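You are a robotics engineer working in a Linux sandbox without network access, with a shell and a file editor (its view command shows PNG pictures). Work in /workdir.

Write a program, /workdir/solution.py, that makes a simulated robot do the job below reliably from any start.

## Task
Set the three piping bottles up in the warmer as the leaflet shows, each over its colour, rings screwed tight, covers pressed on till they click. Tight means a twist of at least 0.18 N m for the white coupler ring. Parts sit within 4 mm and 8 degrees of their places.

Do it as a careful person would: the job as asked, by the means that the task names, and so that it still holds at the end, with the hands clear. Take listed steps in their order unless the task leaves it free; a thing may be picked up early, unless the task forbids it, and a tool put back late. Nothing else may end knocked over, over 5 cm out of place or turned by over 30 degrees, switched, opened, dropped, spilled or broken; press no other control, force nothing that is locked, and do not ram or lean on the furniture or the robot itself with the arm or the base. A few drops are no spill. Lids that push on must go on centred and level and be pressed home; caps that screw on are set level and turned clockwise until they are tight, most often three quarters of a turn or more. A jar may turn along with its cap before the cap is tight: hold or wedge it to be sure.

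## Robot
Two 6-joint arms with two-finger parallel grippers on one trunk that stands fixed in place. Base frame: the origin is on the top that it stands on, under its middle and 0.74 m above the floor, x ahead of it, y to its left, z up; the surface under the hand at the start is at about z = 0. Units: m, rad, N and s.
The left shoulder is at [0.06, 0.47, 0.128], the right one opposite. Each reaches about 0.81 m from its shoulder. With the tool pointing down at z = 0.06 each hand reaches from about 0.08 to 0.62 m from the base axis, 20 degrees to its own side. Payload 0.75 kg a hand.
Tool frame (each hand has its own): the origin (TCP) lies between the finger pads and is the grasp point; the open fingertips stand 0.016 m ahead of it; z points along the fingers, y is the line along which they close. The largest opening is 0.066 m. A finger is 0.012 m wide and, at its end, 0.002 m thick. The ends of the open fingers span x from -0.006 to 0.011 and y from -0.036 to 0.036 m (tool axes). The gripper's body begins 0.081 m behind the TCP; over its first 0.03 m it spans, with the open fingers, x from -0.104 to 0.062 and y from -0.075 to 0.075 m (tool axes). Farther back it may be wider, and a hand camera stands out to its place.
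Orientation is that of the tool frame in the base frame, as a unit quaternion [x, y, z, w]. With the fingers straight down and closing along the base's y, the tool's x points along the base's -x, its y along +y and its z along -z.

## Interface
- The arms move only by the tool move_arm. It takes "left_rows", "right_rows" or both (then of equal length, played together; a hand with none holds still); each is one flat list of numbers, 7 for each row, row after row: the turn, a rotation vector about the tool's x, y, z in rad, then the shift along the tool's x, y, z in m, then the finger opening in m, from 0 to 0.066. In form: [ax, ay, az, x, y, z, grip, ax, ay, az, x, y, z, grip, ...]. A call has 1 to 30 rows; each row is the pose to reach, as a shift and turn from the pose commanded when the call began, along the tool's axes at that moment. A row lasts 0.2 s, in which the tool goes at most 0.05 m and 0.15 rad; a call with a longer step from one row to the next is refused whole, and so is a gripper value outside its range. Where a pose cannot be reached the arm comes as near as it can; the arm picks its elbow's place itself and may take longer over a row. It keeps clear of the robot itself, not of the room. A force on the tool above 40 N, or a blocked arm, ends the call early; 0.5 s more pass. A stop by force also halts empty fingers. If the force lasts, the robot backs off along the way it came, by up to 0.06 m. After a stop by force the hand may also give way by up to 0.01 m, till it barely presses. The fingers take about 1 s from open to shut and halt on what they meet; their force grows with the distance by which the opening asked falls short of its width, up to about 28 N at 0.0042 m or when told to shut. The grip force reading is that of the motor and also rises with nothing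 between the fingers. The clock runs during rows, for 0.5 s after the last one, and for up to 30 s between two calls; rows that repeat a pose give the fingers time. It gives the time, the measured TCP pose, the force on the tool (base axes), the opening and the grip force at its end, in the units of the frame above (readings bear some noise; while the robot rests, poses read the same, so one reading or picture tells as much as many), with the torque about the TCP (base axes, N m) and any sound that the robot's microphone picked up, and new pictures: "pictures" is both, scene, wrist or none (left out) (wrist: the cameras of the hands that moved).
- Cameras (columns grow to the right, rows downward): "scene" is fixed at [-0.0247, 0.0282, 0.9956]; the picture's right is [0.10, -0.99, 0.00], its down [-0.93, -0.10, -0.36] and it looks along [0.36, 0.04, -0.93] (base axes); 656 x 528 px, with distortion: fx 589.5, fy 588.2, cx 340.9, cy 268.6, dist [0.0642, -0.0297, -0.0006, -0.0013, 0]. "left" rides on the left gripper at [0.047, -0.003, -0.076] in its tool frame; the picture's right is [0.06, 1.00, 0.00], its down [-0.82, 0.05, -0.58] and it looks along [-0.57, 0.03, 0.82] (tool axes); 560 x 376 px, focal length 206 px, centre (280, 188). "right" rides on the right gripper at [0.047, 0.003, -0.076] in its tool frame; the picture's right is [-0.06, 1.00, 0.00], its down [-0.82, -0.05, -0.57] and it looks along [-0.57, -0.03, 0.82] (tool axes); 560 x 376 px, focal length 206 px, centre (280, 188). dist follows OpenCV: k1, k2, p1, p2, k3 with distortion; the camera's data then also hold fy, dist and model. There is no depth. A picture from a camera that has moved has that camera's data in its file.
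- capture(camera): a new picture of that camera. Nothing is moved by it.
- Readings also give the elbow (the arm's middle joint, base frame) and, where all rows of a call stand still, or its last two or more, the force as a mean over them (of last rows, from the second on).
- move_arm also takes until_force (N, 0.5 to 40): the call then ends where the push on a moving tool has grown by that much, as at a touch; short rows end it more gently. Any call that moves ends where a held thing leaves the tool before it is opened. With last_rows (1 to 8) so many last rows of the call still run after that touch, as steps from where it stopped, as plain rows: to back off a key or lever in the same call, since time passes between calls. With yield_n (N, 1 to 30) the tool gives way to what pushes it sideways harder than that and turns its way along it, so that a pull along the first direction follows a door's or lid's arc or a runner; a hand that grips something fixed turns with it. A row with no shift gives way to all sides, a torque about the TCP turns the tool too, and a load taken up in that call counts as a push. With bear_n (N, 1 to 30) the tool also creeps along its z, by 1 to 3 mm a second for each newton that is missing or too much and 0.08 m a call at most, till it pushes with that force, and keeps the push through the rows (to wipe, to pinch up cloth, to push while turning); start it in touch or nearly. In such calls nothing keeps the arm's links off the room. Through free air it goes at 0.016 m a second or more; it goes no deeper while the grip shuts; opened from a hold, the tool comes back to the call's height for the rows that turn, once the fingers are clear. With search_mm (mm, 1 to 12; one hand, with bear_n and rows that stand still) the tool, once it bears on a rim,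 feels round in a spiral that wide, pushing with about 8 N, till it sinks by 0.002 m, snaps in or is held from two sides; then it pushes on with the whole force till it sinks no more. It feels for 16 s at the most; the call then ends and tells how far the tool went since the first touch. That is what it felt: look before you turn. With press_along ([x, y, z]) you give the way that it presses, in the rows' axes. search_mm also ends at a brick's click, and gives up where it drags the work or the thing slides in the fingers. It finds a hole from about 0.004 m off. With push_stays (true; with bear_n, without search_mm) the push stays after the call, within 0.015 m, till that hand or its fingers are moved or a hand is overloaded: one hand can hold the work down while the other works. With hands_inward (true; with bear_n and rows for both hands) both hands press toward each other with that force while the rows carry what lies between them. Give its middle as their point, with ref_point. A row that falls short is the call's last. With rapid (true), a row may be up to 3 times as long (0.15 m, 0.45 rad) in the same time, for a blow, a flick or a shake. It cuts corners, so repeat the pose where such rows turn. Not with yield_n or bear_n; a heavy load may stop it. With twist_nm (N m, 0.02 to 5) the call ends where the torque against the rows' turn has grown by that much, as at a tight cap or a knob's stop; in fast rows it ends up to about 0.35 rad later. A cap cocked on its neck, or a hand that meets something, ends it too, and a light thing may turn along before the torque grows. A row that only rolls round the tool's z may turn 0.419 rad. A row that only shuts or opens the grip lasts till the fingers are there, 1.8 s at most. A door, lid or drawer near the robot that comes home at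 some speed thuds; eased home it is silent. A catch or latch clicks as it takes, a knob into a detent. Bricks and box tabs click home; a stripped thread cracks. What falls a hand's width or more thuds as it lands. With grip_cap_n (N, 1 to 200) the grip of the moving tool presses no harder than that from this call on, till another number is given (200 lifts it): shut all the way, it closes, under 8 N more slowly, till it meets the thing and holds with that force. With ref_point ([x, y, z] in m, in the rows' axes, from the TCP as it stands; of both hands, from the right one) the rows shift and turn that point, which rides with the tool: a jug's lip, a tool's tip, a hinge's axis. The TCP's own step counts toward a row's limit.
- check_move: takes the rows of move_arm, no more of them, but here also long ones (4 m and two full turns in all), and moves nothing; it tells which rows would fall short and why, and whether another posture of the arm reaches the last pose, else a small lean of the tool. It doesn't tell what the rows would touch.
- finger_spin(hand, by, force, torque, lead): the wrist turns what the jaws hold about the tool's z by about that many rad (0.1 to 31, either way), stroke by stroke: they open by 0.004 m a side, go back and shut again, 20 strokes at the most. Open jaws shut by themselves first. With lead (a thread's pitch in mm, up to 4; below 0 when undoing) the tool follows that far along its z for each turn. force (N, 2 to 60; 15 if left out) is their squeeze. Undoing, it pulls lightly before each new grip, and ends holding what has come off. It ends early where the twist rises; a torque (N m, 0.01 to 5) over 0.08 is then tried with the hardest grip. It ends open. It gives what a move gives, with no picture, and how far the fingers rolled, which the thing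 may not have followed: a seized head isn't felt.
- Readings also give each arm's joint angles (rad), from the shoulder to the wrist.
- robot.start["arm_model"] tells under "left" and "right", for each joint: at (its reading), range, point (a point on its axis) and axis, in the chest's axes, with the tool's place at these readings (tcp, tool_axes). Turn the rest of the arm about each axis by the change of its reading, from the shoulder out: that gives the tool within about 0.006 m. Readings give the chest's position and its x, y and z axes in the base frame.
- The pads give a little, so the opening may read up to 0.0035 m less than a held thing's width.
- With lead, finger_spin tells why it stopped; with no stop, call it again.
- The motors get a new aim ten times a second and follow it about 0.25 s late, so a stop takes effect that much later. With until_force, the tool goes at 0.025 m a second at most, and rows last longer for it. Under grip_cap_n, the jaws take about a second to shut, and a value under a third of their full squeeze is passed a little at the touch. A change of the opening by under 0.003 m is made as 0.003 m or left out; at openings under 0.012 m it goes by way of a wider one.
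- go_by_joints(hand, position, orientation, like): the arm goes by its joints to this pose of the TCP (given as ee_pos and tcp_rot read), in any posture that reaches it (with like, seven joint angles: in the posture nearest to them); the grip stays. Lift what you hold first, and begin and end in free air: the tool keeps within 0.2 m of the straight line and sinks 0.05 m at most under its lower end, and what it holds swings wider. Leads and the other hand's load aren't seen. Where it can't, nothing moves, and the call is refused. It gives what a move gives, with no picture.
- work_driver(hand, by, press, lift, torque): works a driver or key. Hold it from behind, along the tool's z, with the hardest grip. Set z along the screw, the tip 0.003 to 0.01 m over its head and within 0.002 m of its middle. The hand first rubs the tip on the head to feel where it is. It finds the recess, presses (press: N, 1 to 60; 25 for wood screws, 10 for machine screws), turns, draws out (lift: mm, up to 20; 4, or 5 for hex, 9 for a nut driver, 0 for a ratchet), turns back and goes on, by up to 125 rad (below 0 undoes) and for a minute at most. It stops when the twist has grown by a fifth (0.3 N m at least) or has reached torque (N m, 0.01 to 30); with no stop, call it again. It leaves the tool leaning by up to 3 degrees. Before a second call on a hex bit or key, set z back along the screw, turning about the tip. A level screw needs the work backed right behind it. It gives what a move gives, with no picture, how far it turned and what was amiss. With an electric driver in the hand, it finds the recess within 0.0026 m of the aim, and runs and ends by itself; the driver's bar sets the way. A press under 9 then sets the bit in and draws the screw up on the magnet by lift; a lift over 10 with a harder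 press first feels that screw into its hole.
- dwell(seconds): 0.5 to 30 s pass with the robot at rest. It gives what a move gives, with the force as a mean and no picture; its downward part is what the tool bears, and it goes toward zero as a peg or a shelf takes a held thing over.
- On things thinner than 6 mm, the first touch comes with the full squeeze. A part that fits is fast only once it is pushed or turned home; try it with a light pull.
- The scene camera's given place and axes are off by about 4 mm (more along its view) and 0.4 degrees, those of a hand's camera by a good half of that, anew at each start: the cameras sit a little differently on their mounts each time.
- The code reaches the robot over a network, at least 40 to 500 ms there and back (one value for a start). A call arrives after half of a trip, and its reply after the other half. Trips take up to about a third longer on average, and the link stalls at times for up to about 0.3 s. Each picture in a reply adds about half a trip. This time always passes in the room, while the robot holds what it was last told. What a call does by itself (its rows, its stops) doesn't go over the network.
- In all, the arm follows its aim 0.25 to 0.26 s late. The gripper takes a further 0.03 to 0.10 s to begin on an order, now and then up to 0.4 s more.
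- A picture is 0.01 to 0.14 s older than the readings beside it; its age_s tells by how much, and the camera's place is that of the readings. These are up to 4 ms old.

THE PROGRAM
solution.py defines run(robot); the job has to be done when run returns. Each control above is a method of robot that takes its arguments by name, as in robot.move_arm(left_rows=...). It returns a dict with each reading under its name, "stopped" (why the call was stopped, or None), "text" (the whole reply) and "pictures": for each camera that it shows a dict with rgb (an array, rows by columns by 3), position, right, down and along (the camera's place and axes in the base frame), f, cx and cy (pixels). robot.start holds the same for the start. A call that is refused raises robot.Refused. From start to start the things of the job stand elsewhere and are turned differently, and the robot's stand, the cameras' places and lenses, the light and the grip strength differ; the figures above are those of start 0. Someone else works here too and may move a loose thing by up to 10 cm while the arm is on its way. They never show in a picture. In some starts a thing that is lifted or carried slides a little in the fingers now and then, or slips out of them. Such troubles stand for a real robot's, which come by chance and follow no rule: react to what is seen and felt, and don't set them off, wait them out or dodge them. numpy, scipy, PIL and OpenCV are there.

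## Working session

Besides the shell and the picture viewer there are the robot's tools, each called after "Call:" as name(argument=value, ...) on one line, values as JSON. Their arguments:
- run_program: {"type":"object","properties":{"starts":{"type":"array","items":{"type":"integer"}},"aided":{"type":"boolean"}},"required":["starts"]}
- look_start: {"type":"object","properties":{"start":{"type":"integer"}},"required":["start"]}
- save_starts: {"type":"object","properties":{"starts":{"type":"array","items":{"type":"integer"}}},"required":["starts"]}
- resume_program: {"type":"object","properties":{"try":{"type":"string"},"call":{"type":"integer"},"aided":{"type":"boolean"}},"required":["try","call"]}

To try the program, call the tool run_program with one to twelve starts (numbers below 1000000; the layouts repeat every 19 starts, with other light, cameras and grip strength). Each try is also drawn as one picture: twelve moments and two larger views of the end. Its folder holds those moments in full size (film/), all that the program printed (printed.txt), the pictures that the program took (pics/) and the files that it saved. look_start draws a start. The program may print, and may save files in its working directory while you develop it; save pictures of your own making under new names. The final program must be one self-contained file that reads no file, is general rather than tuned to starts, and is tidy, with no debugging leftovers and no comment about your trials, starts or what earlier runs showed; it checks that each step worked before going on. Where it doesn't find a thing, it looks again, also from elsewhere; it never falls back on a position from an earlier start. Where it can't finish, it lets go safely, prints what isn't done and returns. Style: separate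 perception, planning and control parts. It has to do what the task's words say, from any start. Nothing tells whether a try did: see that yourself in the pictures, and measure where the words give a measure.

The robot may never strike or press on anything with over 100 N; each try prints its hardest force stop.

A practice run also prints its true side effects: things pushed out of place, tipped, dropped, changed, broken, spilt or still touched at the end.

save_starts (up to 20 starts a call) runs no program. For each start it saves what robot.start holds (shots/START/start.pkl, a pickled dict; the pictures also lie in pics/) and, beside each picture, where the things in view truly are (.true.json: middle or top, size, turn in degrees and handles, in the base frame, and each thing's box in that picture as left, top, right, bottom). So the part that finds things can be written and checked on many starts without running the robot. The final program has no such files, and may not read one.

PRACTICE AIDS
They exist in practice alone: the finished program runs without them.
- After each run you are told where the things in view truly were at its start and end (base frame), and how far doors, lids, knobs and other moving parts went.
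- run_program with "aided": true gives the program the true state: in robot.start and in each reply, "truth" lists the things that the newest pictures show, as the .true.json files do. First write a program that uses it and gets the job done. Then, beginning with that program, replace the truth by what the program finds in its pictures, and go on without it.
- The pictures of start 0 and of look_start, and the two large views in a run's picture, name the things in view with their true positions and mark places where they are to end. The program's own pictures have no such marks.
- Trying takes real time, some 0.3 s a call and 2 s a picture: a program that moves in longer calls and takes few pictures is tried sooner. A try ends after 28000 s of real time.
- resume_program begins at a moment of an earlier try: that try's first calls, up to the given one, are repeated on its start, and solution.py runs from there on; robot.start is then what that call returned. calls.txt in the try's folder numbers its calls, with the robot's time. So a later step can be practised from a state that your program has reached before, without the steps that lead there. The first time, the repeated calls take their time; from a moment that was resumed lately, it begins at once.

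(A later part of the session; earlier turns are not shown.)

```bash
cd /workdir; cat src/10_geometry.py src/20_shapes.py; cat exp/dev0.py
```

```text
import copy
import functools
import itertools
from dataclasses import dataclass, field

import cv2
import numpy as np
from scipy.spatial.transform import Rotation

# ----------------------------------------------------------------------------
# Geometry
# ----------------------------------------------------------------------------
X, Y, Z = np.eye(3)
TOOL_DOWN = np.diag([-1.0, 1.0, -1.0])


def unit(v):
    v = np.asarray(v, float)
    return v / np.maximum(np.linalg.norm(v, axis=-1, keepdims=True), 1e-12)


def length(v):
    return float(np.linalg.norm(v))


def wrap(angle, period=2 * np.pi):
    return (angle + period / 2) % period - period / 2


def rotation(vector):
    return cv2.Rodrigues(np.asarray(vector, float))[0]


def rotation_vector(matrix):
    return Rotation.from_matrix(matrix).as_rotvec()


def turn_between(a, b):
    """The least rotation that takes direction a to direction b."""
    axis = np.cross(a, b)
    return rotation(unit(axis) * np.arctan2(length(axis), np.dot(a, b)))


def heading(angle):
    return np.array([np.cos(angle), np.sin(angle), 0.0])


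def tool_axes(yaw, pitch=0.0, roll=0.0):
    """Fingers down, the camera facing `yaw`; pitch leans them forward, roll to the left."""
    return rotation(Z * yaw) @ rotation(X * roll) @ rotation(-Y * pitch) @ TOOL_DOWN


@dataclass(frozen=True)
class Pose:
    R: np.ndarray
    p: np.ndarray

    def __matmul__(self, other):
        return Pose(self.R @ other.R, self.R @ other.p + self.p)

    def __call__(self, points):
        return np.asarray(points, float) @ self.R.T + self.p

    @property
    def inverse(self):
        return Pose(self.R.T, -self.R.T @ self.p)

    @property
    def yaw(self):
        return float(np.arctan2(self.R[1, 0], self.R[0, 0]))

    def shifted(self, offset):
        return Pose(self.R, self.p + offset)

    def turned(self, vector, about=None):
        turn = rotation(vector)
        about = self.p if about is None else about
        return Pose(turn @ self.R, about + turn @ (self.p - about))

    def toward(self, other, share):
        turn = rotation_vector(other.R @ self.R.T)
        return Pose(rotation(turn * share) @ self.R, self.p + (other.p - self.p) * share)

    def gap_to(self, other):
        return length(other.p - self.p), length(rotation_vector(other.R @ self.R.T))


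UNMOVED = Pose(np.eye(3), np.zeros(3))


def upright(x, y, z=0.0, yaw=0.0):
    return Pose(rotation(Z * yaw), np.array([x, y, z], float))


def resting(shape, place, yaw, tilt):
    """The pose of a shape that rests with its middle over a place, its axis tilted toward `yaw`."""
    axes = rotation(Z * yaw) @ rotation(Y * tilt)
    return Pose(axes, place - heading(yaw) * np.sin(tilt) * shape.height / 2 - Z * (shape.hull @ axes[2]).min())


def plumb(pose):
    """Whether a pose's axis is about vertical, either way up."""
    return abs(pose.R[2, 2]) > 0.7


class Arm:
    """Kinematics of one arm. Its angles count about +z and +y of the arm stretched upward."""

    JOINTS = [0, 1, 3, 4, 5, 6]

    def __init__(self, start, side):
        model = start["arm_model"][side]
        at, points, axes, limits = (np.array(model[key], float)[self.JOINTS]
                                    for key in ("at", "point", "axis", "range"))
        mirror = np.sign(axes[0, 2])
        self.signs = np.array([mirror, 1, 1, mirror, 1, mirror])
        self.limits = np.sort(limits * self.signs[:, None], axis=1)
        self.shoulder = points[1] + start["chest position"]
        upper = points[2] - points[1]
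        self.upper = length(upper)
        self.crank = np.arccos(upper[2] / self.upper) * np.sign(
            upper @ heading(at[0] * mirror)) - at[1]
        self.fore = length(points[4] - points[2])
        self.hand = length(model["tcp"] - points[4])

    def angles(self, reading):
        return np.array(reading, float)[self.JOINTS] * self.signs

    def links(self, q):
        """Elbow, wrist and the tool's pose."""
        out, slope = heading(q[0]), q[1] + q[2]
        elbow = self.shoulder + self.upper * (
            out * np.sin(q[1] + self.crank) + Z * np.cos(q[1] + self.crank))
        wrist = elbow + self.fore * (out * np.sin(slope) + Z * np.cos(slope))
        axes = (rotation(Z * q[0]) @ rotation(Y * slope) @ rotation(Z * q[3])
                @ rotation(Y * q[4]) @ rotation(Z * q[5]))
        return elbow, wrist, Pose(axes, wrist + self.hand * axes[:, 2])

    def pose(self, q):
        return self.links(q)[2]

    def twists(self, q, point):
        """How a point that rides with the tool shifts and turns for each joint, a column each."""
        elbow, wrist, tool = self.links(q)
        across, fore = heading(q[0] + np.pi / 2), unit(wrist - elbow)
        axes = np.array([Z, across, across, fore, rotation(fore * q[3]) @ across, tool.R[:, 2]])
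        pivots = np.array([self.shoulder, self.shoulder, elbow, wrist, wrist, wrist])
        return np.hstack([np.cross(axes, point - pivots), axes]).T

    def solve(self, pose, spare=0.004):
        """The angles for a tool pose, elbow up and wrist bent down; None if out of reach."""
        v = pose.p - self.hand * pose.R[:, 2] - self.shoulder
        span = length(v)
        if not 0.17 < span < self.upper + self.fore - spare:
            return None
        swing = np.arctan2(v[1], v[0])
        bend = np.arccos((span ** 2 - self.upper ** 2 - self.fore ** 2)
                         / (2 * self.upper * self.fore))
        lean = np.arccos(v[2] / span) - np.arctan2(
            self.fore * np.sin(bend), self.upper + self.fore * np.cos(bend))
        rest = rotation(-Y * (lean + bend)) @ rotation(-Z * swing) @ pose.R
        q = np.array([swing, lean - self.crank, bend + self.crank,
                      np.arctan2(rest[1, 2], rest[0, 2]), np.arccos(np.clip(rest[2, 2], -1, 1)),
                      np.arctan2(rest[2, 1], -rest[2, 0])])
        inside = (q > self.limits[:, 0] + 0.03) & (q < self.limits[:, 1] - 0.03)
        return q if inside.all() and q[4] > 0.15 else None


# ----------------------------------------------------------------------------
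# Shapes of the things and of the fingers
# ----------------------------------------------------------------------------
# What a colour does across an edge, going outward: lightness, blueness, greenness.
ANY = (0.0, 0.0, 0.0)
OFF_DARK = (1.0, 0.0, 0.0)
OFF_LIGHT = (-1.0, 0.0, 0.0)
OFF_WHITE = (-0.7, -0.7, 0.0)
OFF_STEEL = (0.0, -1.0, 0.0)
OFF_BLACK = (0.85, -0.5, 0.0)


def edge(points, tangents, outward, change):
    """Outline samples, one to a row: point, tangent, outward direction, colour change."""
    points = np.atleast_2d(points)
    return np.hstack([np.broadcast_to(np.asarray(part, float), points.shape)
                      for part in (points, tangents, outward, change)])


def straight_edge(a, b, outward, change, spacing, trim=0.0):
    a, b = np.asarray(a, float), np.asarray(b, float)
    span = length(b - a)
    count = max(2, int((span - 2 * trim) / spacing))
    shares = (trim + (np.arange(count) + 0.5) / count * (span - 2 * trim)) / span
    return edge(a + shares[:, None] * (b - a), unit(b - a), outward, change)


def circle(centre, radius, change, spacing):
    turn = np.linspace(0, 2 * np.pi, max(12, int(2 * np.pi * radius / spacing)), endpoint=False)
    out = np.c_[np.cos(turn), np.sin(turn), 0 * turn]
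    return edge(centre + out * radius, np.cross(Z, out), out, change)


def box_distance(points, centre, half):
    over = np.abs(points - centre) - half
    return np.linalg.norm(np.maximum(over, 0), axis=-1) + np.minimum(over.max(-1), 0)


def box_corners(centre, half):
    return np.array(list(itertools.product((-1, 1), repeat=3))) * half + centre


def box_outline(eye, centre, half, rounding, change, spacing, creases=False):
    """The silhouette of a box with rounded edges, with the creases of its top if asked."""
    centre, core = np.asarray(centre, float), np.asarray(half) - rounding
    axes, parts = np.eye(3), []
    for along, (i, j) in enumerate(((1, 2), (0, 2), (0, 1))):
        for si, sj in itertools.product((-1, 1), repeat=2):
            corner = centre + si * core[i] * axes[i] + sj * core[j] * axes[j]
            sight = eye - corner
            facing = int(si * sight[i] > rounding) + int(sj * sight[j] > rounding)
            if facing == 0 or (facing == 2 and not (creases and along != 2)):
                continue
            side = unit(np.cross(axes[along], sight))
            side *= np.sign(side @ (si * axes[i] + sj * axes[j])) or 1
            middle, reach = corner + rounding * side, core[along] * axes[along]
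            parts.append(straight_edge(middle - reach, middle + reach, side,
                                       change if facing == 1 else ANY, spacing, spacing / 2))
    return parts


@dataclass(frozen=True)
class Turned:
    """A body of revolution about z, given by (radius, height) pairs from its foot up."""
    profile: tuple
    rims: tuple
    flanks: tuple
    bore: tuple = (0.0, 0.0, 0.0)
    spacing: float = 0.0015

    @property
    def height(self):
        return self.profile[-1][1]

    @property
    def radius(self):
        return max(r for r, _ in self.profile)

    def hull(self):
        ring = np.exp(2j * np.pi * np.arange(16) / 16)
        return np.array([(r * c.real, r * c.imag, z) for r, z in self.profile for c in ring])

    def distance(self, points):
        r, z = np.hypot(points[..., 0], points[..., 1]), points[..., 2]
        radii, heights = np.array(self.profile).T
        side = r - np.interp(z, heights, radii)
        end = np.maximum(heights[0] - z, z - heights[-1])
        return np.hypot(np.maximum(side, 0), np.maximum(end, 0)) + np.minimum(np.maximum(side, end), 0)

    def hides(self, points):
        radius, low, high = self.bore
        hollow = ((np.hypot(points[..., 0], points[..., 1]) < radius + 2e-4)
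                  & (points[..., 2] > low) & (points[..., 2] < high))
        return (self.distance(points) < -2e-4) & ~hollow

    def outline(self, eye):
        parts = [circle(Z * z, r, change, self.spacing) for r, z, change in self.rims]
        for (r0, z0), (r1, z1), change in self.flanks:
            grazing = (r0 + (r1 - r0) / (z1 - z0) * (eye[2] - z0)) / np.hypot(eye[0], eye[1])
            if abs(grazing) < 0.95:
                for sign in (-1, 1):
                    out = heading(np.arctan2(eye[1], eye[0]) + sign * np.arccos(grazing))
                    parts.append(straight_edge(out * r0 + Z * z0, out * r1 + Z * z1, out,
                                               change, self.spacing))
        return np.vstack(parts)


RING = Turned(profile=((0.0185, 0.0), (0.0185, 0.016)),
              rims=((0.0185, 0.016, OFF_LIGHT), (0.0098, 0.016, OFF_DARK),
                    (0.0185, 0.0, OFF_WHITE), (0.0135, 0.0, OFF_DARK)),
              flanks=(((0.0185, 0.0), (0.0185, 0.016), OFF_WHITE),),
              bore=(0.0098, -1.0, 1.0))
TIP = Turned(profile=((0.009, 0.0), (0.009, 0.006), (0.0127, 0.006), (0.0127, 0.0075),
                      (0.0093, 0.0075), (0.0093, 0.018), (0.0067, 0.018), (0.0024, 0.041)),
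             rims=((0.0127, 0.0075, OFF_STEEL), (0.0093, 0.018, OFF_STEEL), (0.0024, 0.041, OFF_STEEL),
                   (0.009, 0.001, ANY)),
             flanks=(((0.0067, 0.018), (0.0024, 0.041), ANY), ((0.0093, 0.0075), (0.0093, 0.018), ANY),
                     ((0.009, 0.001), (0.009, 0.006), ANY)),
             spacing=0.001)
COVER = Turned(profile=((0.0098, 0.0), (0.0098, 0.022), (0.0078, 0.026)),
               rims=((0.0098, 0.0, OFF_BLACK), (0.0078, 0.026, OFF_BLACK)),
               flanks=(((0.0098, 0.0), (0.0098, 0.022), OFF_BLACK),
                       ((0.0098, 0.022), (0.0078, 0.026), OFF_BLACK)),
               spacing=0.001)
NECK = Turned(profile=((0.0129, 0.073), (0.0129, 0.092)),
              rims=((0.0129, 0.092, OFF_WHITE), (0.0098, 0.092, OFF_DARK),
                    (0.0129, 0.073, ANY), (0.0098, 0.073, ANY)),
              flanks=(((0.0129, 0.075), (0.0129, 0.092), ANY),),
              bore=(0.0098, 0.0, 1.0))


class BottleShape:
    """A square bottle with rounded edges and a round neck."""
    centre, half, rounding = np.array([0, 0, 0.0365]), np.array([0.02, 0.02, 0.0365]), 0.005
    height, radius = NECK.height, 0.026
    hull = np.vstack([box_corners(centre, half - (0.003, 0.003, 0)), box_corners(centre, half - (0.003, 0, 0.003)),
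                      box_corners(centre, half - (0, 0.003, 0.003)), NECK.hull])

    def distance(self, points):
        body = box_distance(points, self.centre, self.half - self.rounding) - self.rounding
        return np.minimum(body, NECK.distance(points))

    def hides(self, points):
        body = box_distance(points, self.centre, self.half - self.rounding) - self.rounding
        return (body < -3e-4) | NECK.hides(points)

    def outline(self, eye):
        return np.vstack(box_outline(eye, self.centre, self.half, self.rounding, ANY, 0.002)
                         + [NECK.outline(eye)])


class WarmerShape:
    """A box with three square sockets along x; the colour labels are on its -y side."""
    centre, half = np.array([0, 0, 0.023]), np.array([0.12, 0.042, 0.023])
    height, radius = 0.046, 0.127
    pitch, socket, floor = 0.075, 0.021, 0.014
    hull = box_corners(centre, half)

    def distance(self, points):
        return box_distance(points, self.centre, self.half)

    def hides(self, points):
        across = np.abs(points[..., 0] - self.pitch * np.round(points[..., 0] / self.pitch).clip(-1, 1))
        hollow = (np.maximum(across, np.abs(points[..., 1])) < self.socket + 3e-4) & (
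            points[..., 2] > self.floor - 3e-4)
        return (self.distance(points) < -3e-4) & ~hollow

    def outline(self, eye):
        parts = box_outline(eye, self.centre, self.half, 0.0, OFF_BLACK, 0.004, creases=True)
        for slot, out in itertools.product((-1, 0, 1), (X, Y, -X, -Y)):
            middle = X * slot * self.pitch + Z * self.height + out * self.socket
            reach = np.cross(Z, out) * self.socket
            parts.append(straight_edge(middle - reach, middle + reach, out, ANY, 0.003, 0.002))
        return np.vstack(parts)


class BlockShape:
    """The wooden nozzle block, with three holes along x."""
    centre, half = np.array([0, 0, 0.007]), np.array([0.075, 0.022, 0.007])
    height, radius, pitch = 0.014, 0.078, 0.05
    hull = box_corners(centre, half)

    def distance(self, points):
        return box_distance(points, self.centre, self.half)

    def hides(self, points):
        return self.distance(points) < -3e-4

    def outline(self, eye):
        holes = [circle(X * k * self.pitch + Z * self.height, 0.009, OFF_DARK, 0.002) for k in (-1, 0, 1)]
        return np.vstack(box_outline(eye, self.centre, self.half, 0.0, ANY, 0.004) + holes)


class LeafletShape:
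    """A card that leans back on its stand; its printed side looks along -y."""
    width, depth, height, radius, lean = 0.42, 0.193, 0.265, 0.235, 0.5
    hull = np.array([(x, y, z) for x in (-0.21, 0.21) for y, z in ((-0.0965, 0), (0.0965, 0), (0.048, 0.265))])

    def distance(self, points):
        face = points[..., 2] * np.sin(self.lean) - (points[..., 1] + self.depth / 2) * np.cos(self.lean)
        return np.maximum(face, box_distance(points, Z * self.height / 2,
                                             np.array([self.width, self.depth, self.height]) / 2))

    def hides(self, points):
        return self.distance(points) < -3e-4

    def outline(self, eye):
        left_foot, _, left_top, right_foot, _, right_top = self.hull
        return np.vstack([straight_edge(a, b, out, OFF_WHITE, 0.006) for a, b, out in (
            (left_foot, right_foot, -Z), (left_foot, left_top, -X), (right_foot, right_top, X))])


BOTTLE, WARMER, BLOCK, LEAFLET = BottleShape(), WarmerShape(), BlockShape(), LeafletShape()
CAMERA_POST = Turned(profile=((0.055, 0.0), (0.055, 0.03), (0.025, 0.035), (0.025, 0.7)), rims=(), flanks=())
ARM_FOOT = Turned(profile=((0.11, 0.0), (0.11, 0.025), (0.065, 0.03), (0.065, 0.17)), rims=(), flanks=())


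class Fingers:
    """The fingers in the tool frame. The corners are those of the +y finger with the jaws shut."""
    TIP_NEAR, TIP_FAR = (0.0083, 0.0, 0.016), (-0.002, 0.0, 0.016)
    BACK_END, BACK_ROOT = (0.0083, 0.0017, 0.016), (0.0175, 0.0236, -0.033)
    FAR_ROOT = (-0.025, 0.006, -0.051)
    BLADE = (TIP_NEAR, TIP_FAR, BACK_END, BACK_ROOT, FAR_ROOT, (0.0185, 0.0057, -0.0376),
             (-0.0206, 0.007, -0.059), (0.018, 0.007, -0.058))
    KNUCKLE = ((0.027, 0.0058, -0.044), (0.027, 0.027, -0.044), (0.026, 0.027, -0.055),
               (0.018, 0.035, -0.06), (0.018, 0.035, -0.075), (-0.015, 0.007, -0.075),
               (-0.0206, 0.007, -0.059), (0.0185, 0.0057, -0.0376), (0.018, 0.027, -0.038))

    def __init__(self, gap):
        self.gap = gap

    def corners(self, corners, side):
        return (np.array(corners) + Y * self.gap / 2) * (1, side, 1)

    def hulls(self):
        return [self.corners(part, side) for part in (self.BLADE, self.KNUCKLE) for side in (-1, 1)]

    def skin(self):
        """Points all over both fingers."""
        z = np.r_[0.016:-0.02:-0.005, -0.026:-0.08:-0.01]
        stations = (-0.075, -0.05, -0.033, 0.016)
        x_low, x_high, y_low, y_high = (np.interp(z, stations, values) for values in (
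            (-0.02, -0.025, -0.019, -0.004), (0.027, 0.027, 0.018, 0.009),
            (0.007, 0.006, 0.005, 0.0), (0.035, 0.028, 0.024, 0.002)))
        x_middle = (x_low + x_high) / 2
        points = np.vstack([np.c_[x, y, z] for x in (x_low, x_middle, x_high) for y in (y_low, y_high)])
        return np.vstack([self.corners(points, side) for side in (-1, 1)])

    def hides(self, points):
        return np.zeros(points.shape[:-1], bool)

    def outline(self, eye):
        parts = []
        for side in (-1, 1):
            near, far, end, root, far_root = self.corners(
                (self.TIP_NEAR, self.TIP_FAR, self.BACK_END, self.BACK_ROOT, self.FAR_ROOT), side)
            parts += [straight_edge(near, far, -side * Y, OFF_DARK, 0.0006, 0.001),
                      straight_edge(end, end + 0.85 * (root - end), X, OFF_DARK, 0.0015, 0.002),
                      straight_edge(far, far + 0.9 * (far_root - far), -X, OFF_DARK, 0.002, 0.002)]
        return np.vstack(parts)


@functools.cache
def finger_skin(gap):
    return Fingers(gap).skin()


def gripper_body():
    """Points over the gripper's body and the camera brackets, in the tool frame."""
    x, y = np.linspace(-0.104, 0.062, 9), np.linspace(-0.075, 0.075, 8)
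    face = np.array(list(itertools.product(x, y)))
    rim = face[np.isin(face[:, 0], x[[0, -1]]) | np.isin(face[:, 1], y[[0, -1]])]
    return np.vstack([np.c_[layer, np.full(len(layer), z)]
                      for layer, z in ((face, -0.081), (rim, -0.111), (rim * 0.85, -0.145))])


GRIPPER_BODY = gripper_body()


class Assembly:
    """Some placed shapes as one. Parts meet many backgrounds there, so any edge of theirs will do."""

    def __init__(self, members, frame):
        self.members = [(shape, frame.inverse @ pose) for shape, pose in members]

    def hides(self, points):
        return np.any([shape.hides(pose.inverse(points)) for shape, pose in self.members], axis=0)

    def outline(self, eye):
        parts = []
        for shape, pose in self.members:
            point, tangent, outward, change = np.hsplit(shape.outline(pose.inverse(eye)), 4)
            parts.append(edge(pose(point), tangent @ pose.R.T, outward @ pose.R.T,
                              change if shape is WARMER else ANY))
        return np.vstack(parts)


def plain(shape):
    return Assembly([(shape, UNMOVED)], UNMOVED)


LOOSE, DOUBTFUL, SET, FAST = "loose", "not seated", "not fastened", "fast"
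# The tilts from the vertical, in degrees, at which a part can come to rest; the usual one is the first.
RESTS = {"bottle": (0, 90), "tip": (0, 106.5), "ring": (0, 90, 180), "cover": (90, 0, 180)}


@dataclass(eq=False)
class Thing:
    kind: str
    shape: object
    pose: Pose
    colour: str = ""
    state: str = LOOSE

    @property
    def centre(self):
        return self.pose(Z * self.shape.height / 2)

    @property
    def base(self):
        """The point under its middle on the top that bears it: the table's, the block's or the warmer's."""
        lowest = self.pose(self.shape.hull)[:, 2].min()
        return np.r_[self.centre[:2], min((0.0, BLOCK.height, WARMER.height), key=lambda z: abs(z - lowest))]

    @property
    def usual(self):
        """Whether it rests on the table as its kind mostly does."""
        tilt = np.radians(RESTS.get(self.kind, (0,))[0])
        return abs(self.pose.R[2, 2] - np.cos(tilt)) < 0.5 and self.base[2] == 0

    @property
    def contour(self):
        """The shape to fit to it: the colour changes at its edges hold for its usual rest alone."""
        return self.shape if self.usual else plain(self.shape)

    @property
    def name(self):
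        return f"{self.colour} {self.kind}".strip()


def distance_to(points, things):
    """Each point's distance from the nearest of some things; exact only where it is small."""
    least = np.full(points.shape[:-1], 0.1)
    low, high = points.reshape(-1, 3).min(0), points.reshape(-1, 3).max(0)
    for thing in things:
        hull = thing.pose(thing.shape.hull)
        if (hull.min(0) < high + 0.06).all() and (hull.max(0) > low - 0.06).all():
            least = np.minimum(least, thing.shape.distance(thing.pose.inverse(points)))
    return least


import pickle, time, os, sys
np.set_printoptions(precision=1,suppress=True,linewidth=220)
LIMIT=[1500]
OUT=open('log.txt','w'); PK=open('log.pkl','wb'); COUNT=[0]; TRUTH={}; JOB=[]
def trace(*a): print(*a,file=OUT,flush=True)
def pack(pics): return {k:{**v,'rgb':cv2.imencode('.png',np.asarray(v['rgb']),[16,1])[1]} for k,v in pics.items()}
def record(**e): pickle.dump(e,PK); PK.flush()
def begin(job): JOB.append(job); record(start={**job.robot.start,'pictures':pack(job.robot.start['pictures'])})
def state():
    W=JOB[0].workplace
    return dict(things=[(t.kind,t.colour,t.pose.R,t.pose.p,t.state) for t in W.things],stacks=[[W.things.index(p) for p in s] for s in W.stacks],colours=W.colours,
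        hands={s:(h.command,h.opening,h.part and h.part in W.things and W.things.index(h.part),h.hold and (h.hold.R,h.hold.p),(h.bias.R,h.bias.p)) for s,h in JOB[0].hands.items()},scene=JOB[0].calibration.scene.p)
def trace_call(h,options):
    r=h.reply; s=h.side; c=h.calibration
    f=sys._getframe(1); names=[]
    while f and f.f_code.co_name!='run': names.append(f.f_code.co_name); f=f.f_back
    tag='<'.join([n for n in names if n not in('send','follow','travel','drive')][:3])
    record(n=COUNT[0],side=s,tag=tag,rep={**r,'pictures':pack({k:v for k,v in r['pictures'].items() if k==s})},q=h.q,command=h.command.copy(),raw=h.reading,state=c.state.copy(),mount=(c.mount(s).R,c.mount(s).p),options=dict(options),previous=getattr(h,'previous',None),job=state())
    extra={k:v for k,v in r.items() if not k.startswith(('left','right','chest')) and k not in('stopped','text','clock','pictures','truth')}
    tr=''
    if r.get('truth') and r['pictures']:
        t=min(r['truth'],key=lambda t:length(np.array(t['centre'])-h.pose.p))
        if length(np.array(t['centre'])-h.pose.p)<.09: tr='| %s %s y%s t%s'%(t['name'].split()[-1],(np.array(t['centre'])*1e3).round().astype(int),t['yaw'],t['tilt'])
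    trace(COUNT[0],tag,s[0],'t=%.0f'%r['clock'],h.pose.p*1e3,'F',r[s+'_contact_force'],'Tz',r[s+'_ft_torque'][2],'gap',h.gap,(r['stopped'] or '')[:130],extra or '',tr); COUNT[0]+=1
def trace_scene(r): record(scene=pack({'scene':r['pictures']['scene']}),truth=r.get('truth'))
def trace_found(kind,found,missing):
    if missing: trace('   found',kind,'%d/%d'%(len(found),missing),*[(t.colour,(t.centre*1e3).round().astype(int).tolist(),round(float(t.debug[0]),1)) for t in found])
def trace_fit(what,fit,expected,point):
    record(fit=(what,fit.pose.R,fit.pose.p,fit.score,expected.R,expected.p))
    trace('   fit',what,'%.2f n=%d'%(fit.score,fit.count),((fit.pose@expected.inverse)(point)-point)*1e3,np.degrees(rotation_vector(fit.pose.R@expected.R.T)))
```

```bash
cd /workdir; cp -r src old/src_023; cat ed.py; cat exp/fumble.py exp/trouble.py; cat t_plan.py t_fp.py; cat ev.sh; cat dig.py
```

```text
def sub(f,a,b,n=1):
    f='/workdir/src/'+f; s=open(f).read(); assert s.count(a)>=1,(f,a); open(f,'w').write(s.replace(a,b) if n==0 else s.replace(a,b,n))
def between(f,a,b,new):
    f='/workdir/src/'+f; s=open(f).read(); i=s.index(a); j=s.index(b,i) if b else len(s); open(f,'w').write(s[:i]+new+s[j:])

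class Fumbler:
    """Practice only: opens the fingers part way through a chosen move."""
    def __init__(self, robot):
        self.robot, self.share, self.Refused, self.start = robot, None, robot.Refused, robot.start
    def capture(self, **k): return self.robot.capture(**k)
    def move_arm(self, **k):
        key = 'left_rows' if 'left_rows' in k else 'right_rows'
        rows = np.array(k[key]).reshape(-1, 7)
        if self.share is None or rows[0, 6] > 0: return self.robot.move_arm(**k)
        rows = rows[:max(2, int(len(rows) * self.share))]; rows[-2:, 6] = 0.066; self.share = None
        k[key] = [float(v) for v in rows.ravel()]; k.pop('pictures', None)
        self.robot.move_arm(**k)
        r = self.robot.move_arm(**{key: [0.] * 7})
        return {**r, 'stopped': 'FUMBLED: the held thing left the tool'}

class Rehearsal(Job):
    """Practice only: lets one part of each kind fall, and once misremembers the warmer."""
    def __init__(self, robot):
        super().__init__(robot)
        self.rng = np.random.default_rng(int(abs(robot.start['left_ee_pos'][0]) * 1e4) + int(abs(robot.start['right_ee_pos'][1]) * 1e4))
        self.drops = {k: (int(self.rng.integers(3)), self.rng.random() < .2) for k in STEPS}
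        self.n = 0; self.shift_at = int(self.rng.integers(2, 24)); trace('REHEARSAL', self.drops, self.shift_at)
    def due(self, hand, over):
        kind = hand.part.kind
        if kind in self.drops and self.drops[kind] == (sum(p.kind == kind for p in self.workplace.seated), over):
            del self.drops[kind]; return True
    def carry(self, hand, goal, beneath=()):
        if self.due(hand, False):
            self.park(next(o for o in self.hands.values() if o is not hand)); self.robot.share = self.rng.uniform(.1, .6); trace('DROP', hand.part.name)
        super().carry(hand, goal, beneath)
    def lower(self, hand, slot, height, **o):
        if height == APPROACHES[hand.part.kind][0][-1] and self.due(hand, True): self.robot.share = .9; trace('DROP OVER SEAT', hand.part.name)
        return super().lower(hand, slot, height, **o)
    def advance(self):
        self.n += 1
        if self.n == self.shift_at:
            W = self.workplace; was = W.warmer.pose; now = was.turned(Z * self.rng.uniform(-.2, .2)).shifted(heading(self.rng.uniform(0, 7)) * self.rng.uniform(.015, .06))
            trace('MISREMEMBER', (now.p - was.p) * 1e3, now.yaw - was.yaw)
            for t in [W.warmer, *W.seated]: t.pose = now @ was.inverse @ t.pose
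        return super().advance()

def run(robot):
    LIMIT[0] = 2300
    job = Rehearsal(Fumbler(robot)); begin(job); job.work(); job.finish()
    trace("END", len(job.workplace.undone()), "cpu", time.process_time())
from dev import *
def trace_found(*a): pass
for S in range(int(sys.argv[1]),19,2):
    st,A,T=world(S); W=Workplace(A); W.things=T; W.colours=COLOURS; t0=time.time(); line=''
    Q={s:parked(A[s]) for s in SIDES}
    def go(s,q,gap,part=None,hold=None):
        global line
        for o in SIDES:
            if o!=s and np.abs(Q[o]-parked(A[o])).max()>.1:
                if plan_route(A[o],Q[o],parked(A[o]),.056,W.without(part)) is None: line+='NOPARK '
                Q[o]=parked(A[o])
        if plan_route(A[s],Q[s],q,gap,W.without(part),hold and hold(part.shape.hull)) is None: line+='NOROUTE '
        Q[s]=q
    for kind in STEPS:
        line+='| '
        for _ in range(7):
            slots=[k for k in range(3) if len(W.stacks[k])<=STEPS.index(kind)]
            if not slots or not W.loose(kind): break
            p=plan_transfer(A,W,kind,slots)
            if not p: line+='---- '; break
            go(p.side,p.take.above,GRIPS[kind].opening)
            g=stance_for(A[p.side],kind,p.goal,p.hold,GRIPS[kind].opening,W.without(p.part,*(W.stacks[p.slot] if p.slot is not None else ())))
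            go(p.side,g.above,GRIPS[kind].width,p.part,p.hold)
            line+='%s%+d%s:%.1f '%(p.side[0],np.degrees(np.arcsin(-p.take.tool.R[2,0])),'S' if p.slot is None else '',p.cost); p.part.pose=p.goal
            if p.slot is not None:
                W.stacks[p.slot].append(p.part)
                if kind=='ring':
                    k=plan_stroke(A,p.part,W.without(*W.stacks[p.slot])); line+='(%s%.0f/%.0f) '%(k.side[0],np.degrees(np.arcsin(-k.grasp.R[2,0])),np.degrees(k.span)) if k else '(NOSTROKE) '
                    go(k.side,A[k.side].solve((p.part.pose@k.grasp).shifted(Z*.04)),.056)
                if kind=='cover':
                    k=plan_press(A,p.part,W.without(*W.stacks[p.slot])); line+='(%s%.0f) '%(k[0][0],np.degrees(np.arcsin(-k[1].tool.R[2,0]))) if k else '(NOPRESS) '
                    go(k[0],k[1].above,.036)
    print(S,line if 'NO' in line or '--' in line else 'ok '+str(line.count('S:')),'%.0fs'%(time.time()-t0),flush=True)
from dev import *
import os
def setup(F):
    W=F['W']; kind=F['kind']; lvl=STEPS.index(kind)
    if F['run'].endswith('103') : pass
    for k in STEPS[:lvl]:
        W.things=[t for t in W.things if t.kind!=k]
        for slot in range(3):
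            t=Thing(k,SH[k],W.seat(k,slot),W.colours[slot] if k=='bottle' else '',FAST); W.things.append(t); W.stacks[slot].append(t)
    return W
for i,F in enumerate(falls()):
    if i%2!=int(sys.argv[1]): continue
    kind=F['kind']; A=F['A']; t0=time.time()
    part=identify(F['pics'],Thing(kind,SH[kind],resting_poses(kind,F['c']*(1,1,0))[0],F['colour']),F['W'].things)
    if part is None: print(F['run'][9:],F['n'],kind,'not identified'); continue
    W=setup(F); part.pose=settled(kind,part.pose,part.centre)
    for t in W.loose(kind): t.kind='other'
    W.things.append(part); slot=W.colours.index(F['colour']) if kind=='bottle' else i%3; line=''
    clear=distance_to(part.centre[None],W.without(part))[0]; t0=time.time()
    for _ in range(5):
        p=plan_transfer(A,W,kind,[slot])
        if not p: line+='NOPLAN'; break
        line+='%s%+d%s:%.1f '%(p.side[0],np.degrees(np.arccos(-p.take.tool.R[2,2])),'S%d'%np.degrees(np.arccos(p.goal.R[2,2])) if p.slot is None else '',p.cost); part.pose=p.goal
        if p.slot is not None: break
    print(F['run'][9:],F['n'],kind,'t%d'%F['t']['tilt'],(F['c']*1e3).round().astype(int)[:2],'clear %.0f |'%(clear*1e3),line,'%.0fs'%(time.time()-t0),flush=True)
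#!/bin/bash
grep -n "DROP\|MISREM\|SETBACK\|suspects\|identified\|warmer off\|PLAN\|NOT IN\|GONE\|searching" runs/$1/log.txt | sed 's/array//g; s/np.float64//g; s/  */ /g; s/\([0-9]\.[0-9][0-9]\)[0-9]*/\1/g' | cut -c1-${2:-150} | awk '{k=$0; sub(/^[0-9]*:/,"",k); if(k!=p) print; p=k}'
import glob,re,sys,collections,numpy as np
for f in sorted(glob.glob(f'runs/{sys.argv[1]}*/log.txt')):
    last='';ev=[];F=[];end='';n=collections.Counter();ring=[]
    for l in open(f):
        if l[:1].isdigit():
            last=l.split()[0]; m=re.search(r'F \[(.*?)\]',l); v=np.array(eval(m.group(1)))
            if 'press<advance' not in l: F.append((round(float(np.linalg.norm(v))),last,l.split()[1].split('<')[1] if '<' in l.split()[1] else ''))
            rest=l.split('gap')[1].split('|')[0].split(None,1)
            if len(rest)>1 and rest[1].strip() and 'snap' not in rest[1] and 'twist' not in rest[1] and 'torque' not in rest[1]: ev.append(f'{last}:{rest[1].strip()[:90]}')
        elif l.startswith('END'): end=' '.join(w[:5] for w in l.split())
        elif re.search('SETBACK|NOT |GONE|RIM|searching|warmer off|slot None|SLID',l):
            t=l.strip()[:70]; t='staging' if 'slot None' in l else t; n[t]+=1
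            if n[t]<4: ev.append(f'{last}:{t}')
        elif 'fit held far' in l:
            v=[float(x) for x in re.findall(r'-?\d+\.\d*',l)]
            if np.linalg.norm(v[1:4])>3.5 or np.linalg.norm(v[4:7])>6: ev.append(f'{last}:far {v[0]} {np.linalg.norm(v[1:4]):.0f}mm {np.linalg.norm(v[4:7]):.0f}deg')
    print(f.split('/')[1],end,'F',sorted(F)[-2:],'\n    ','; '.join(ev))
```

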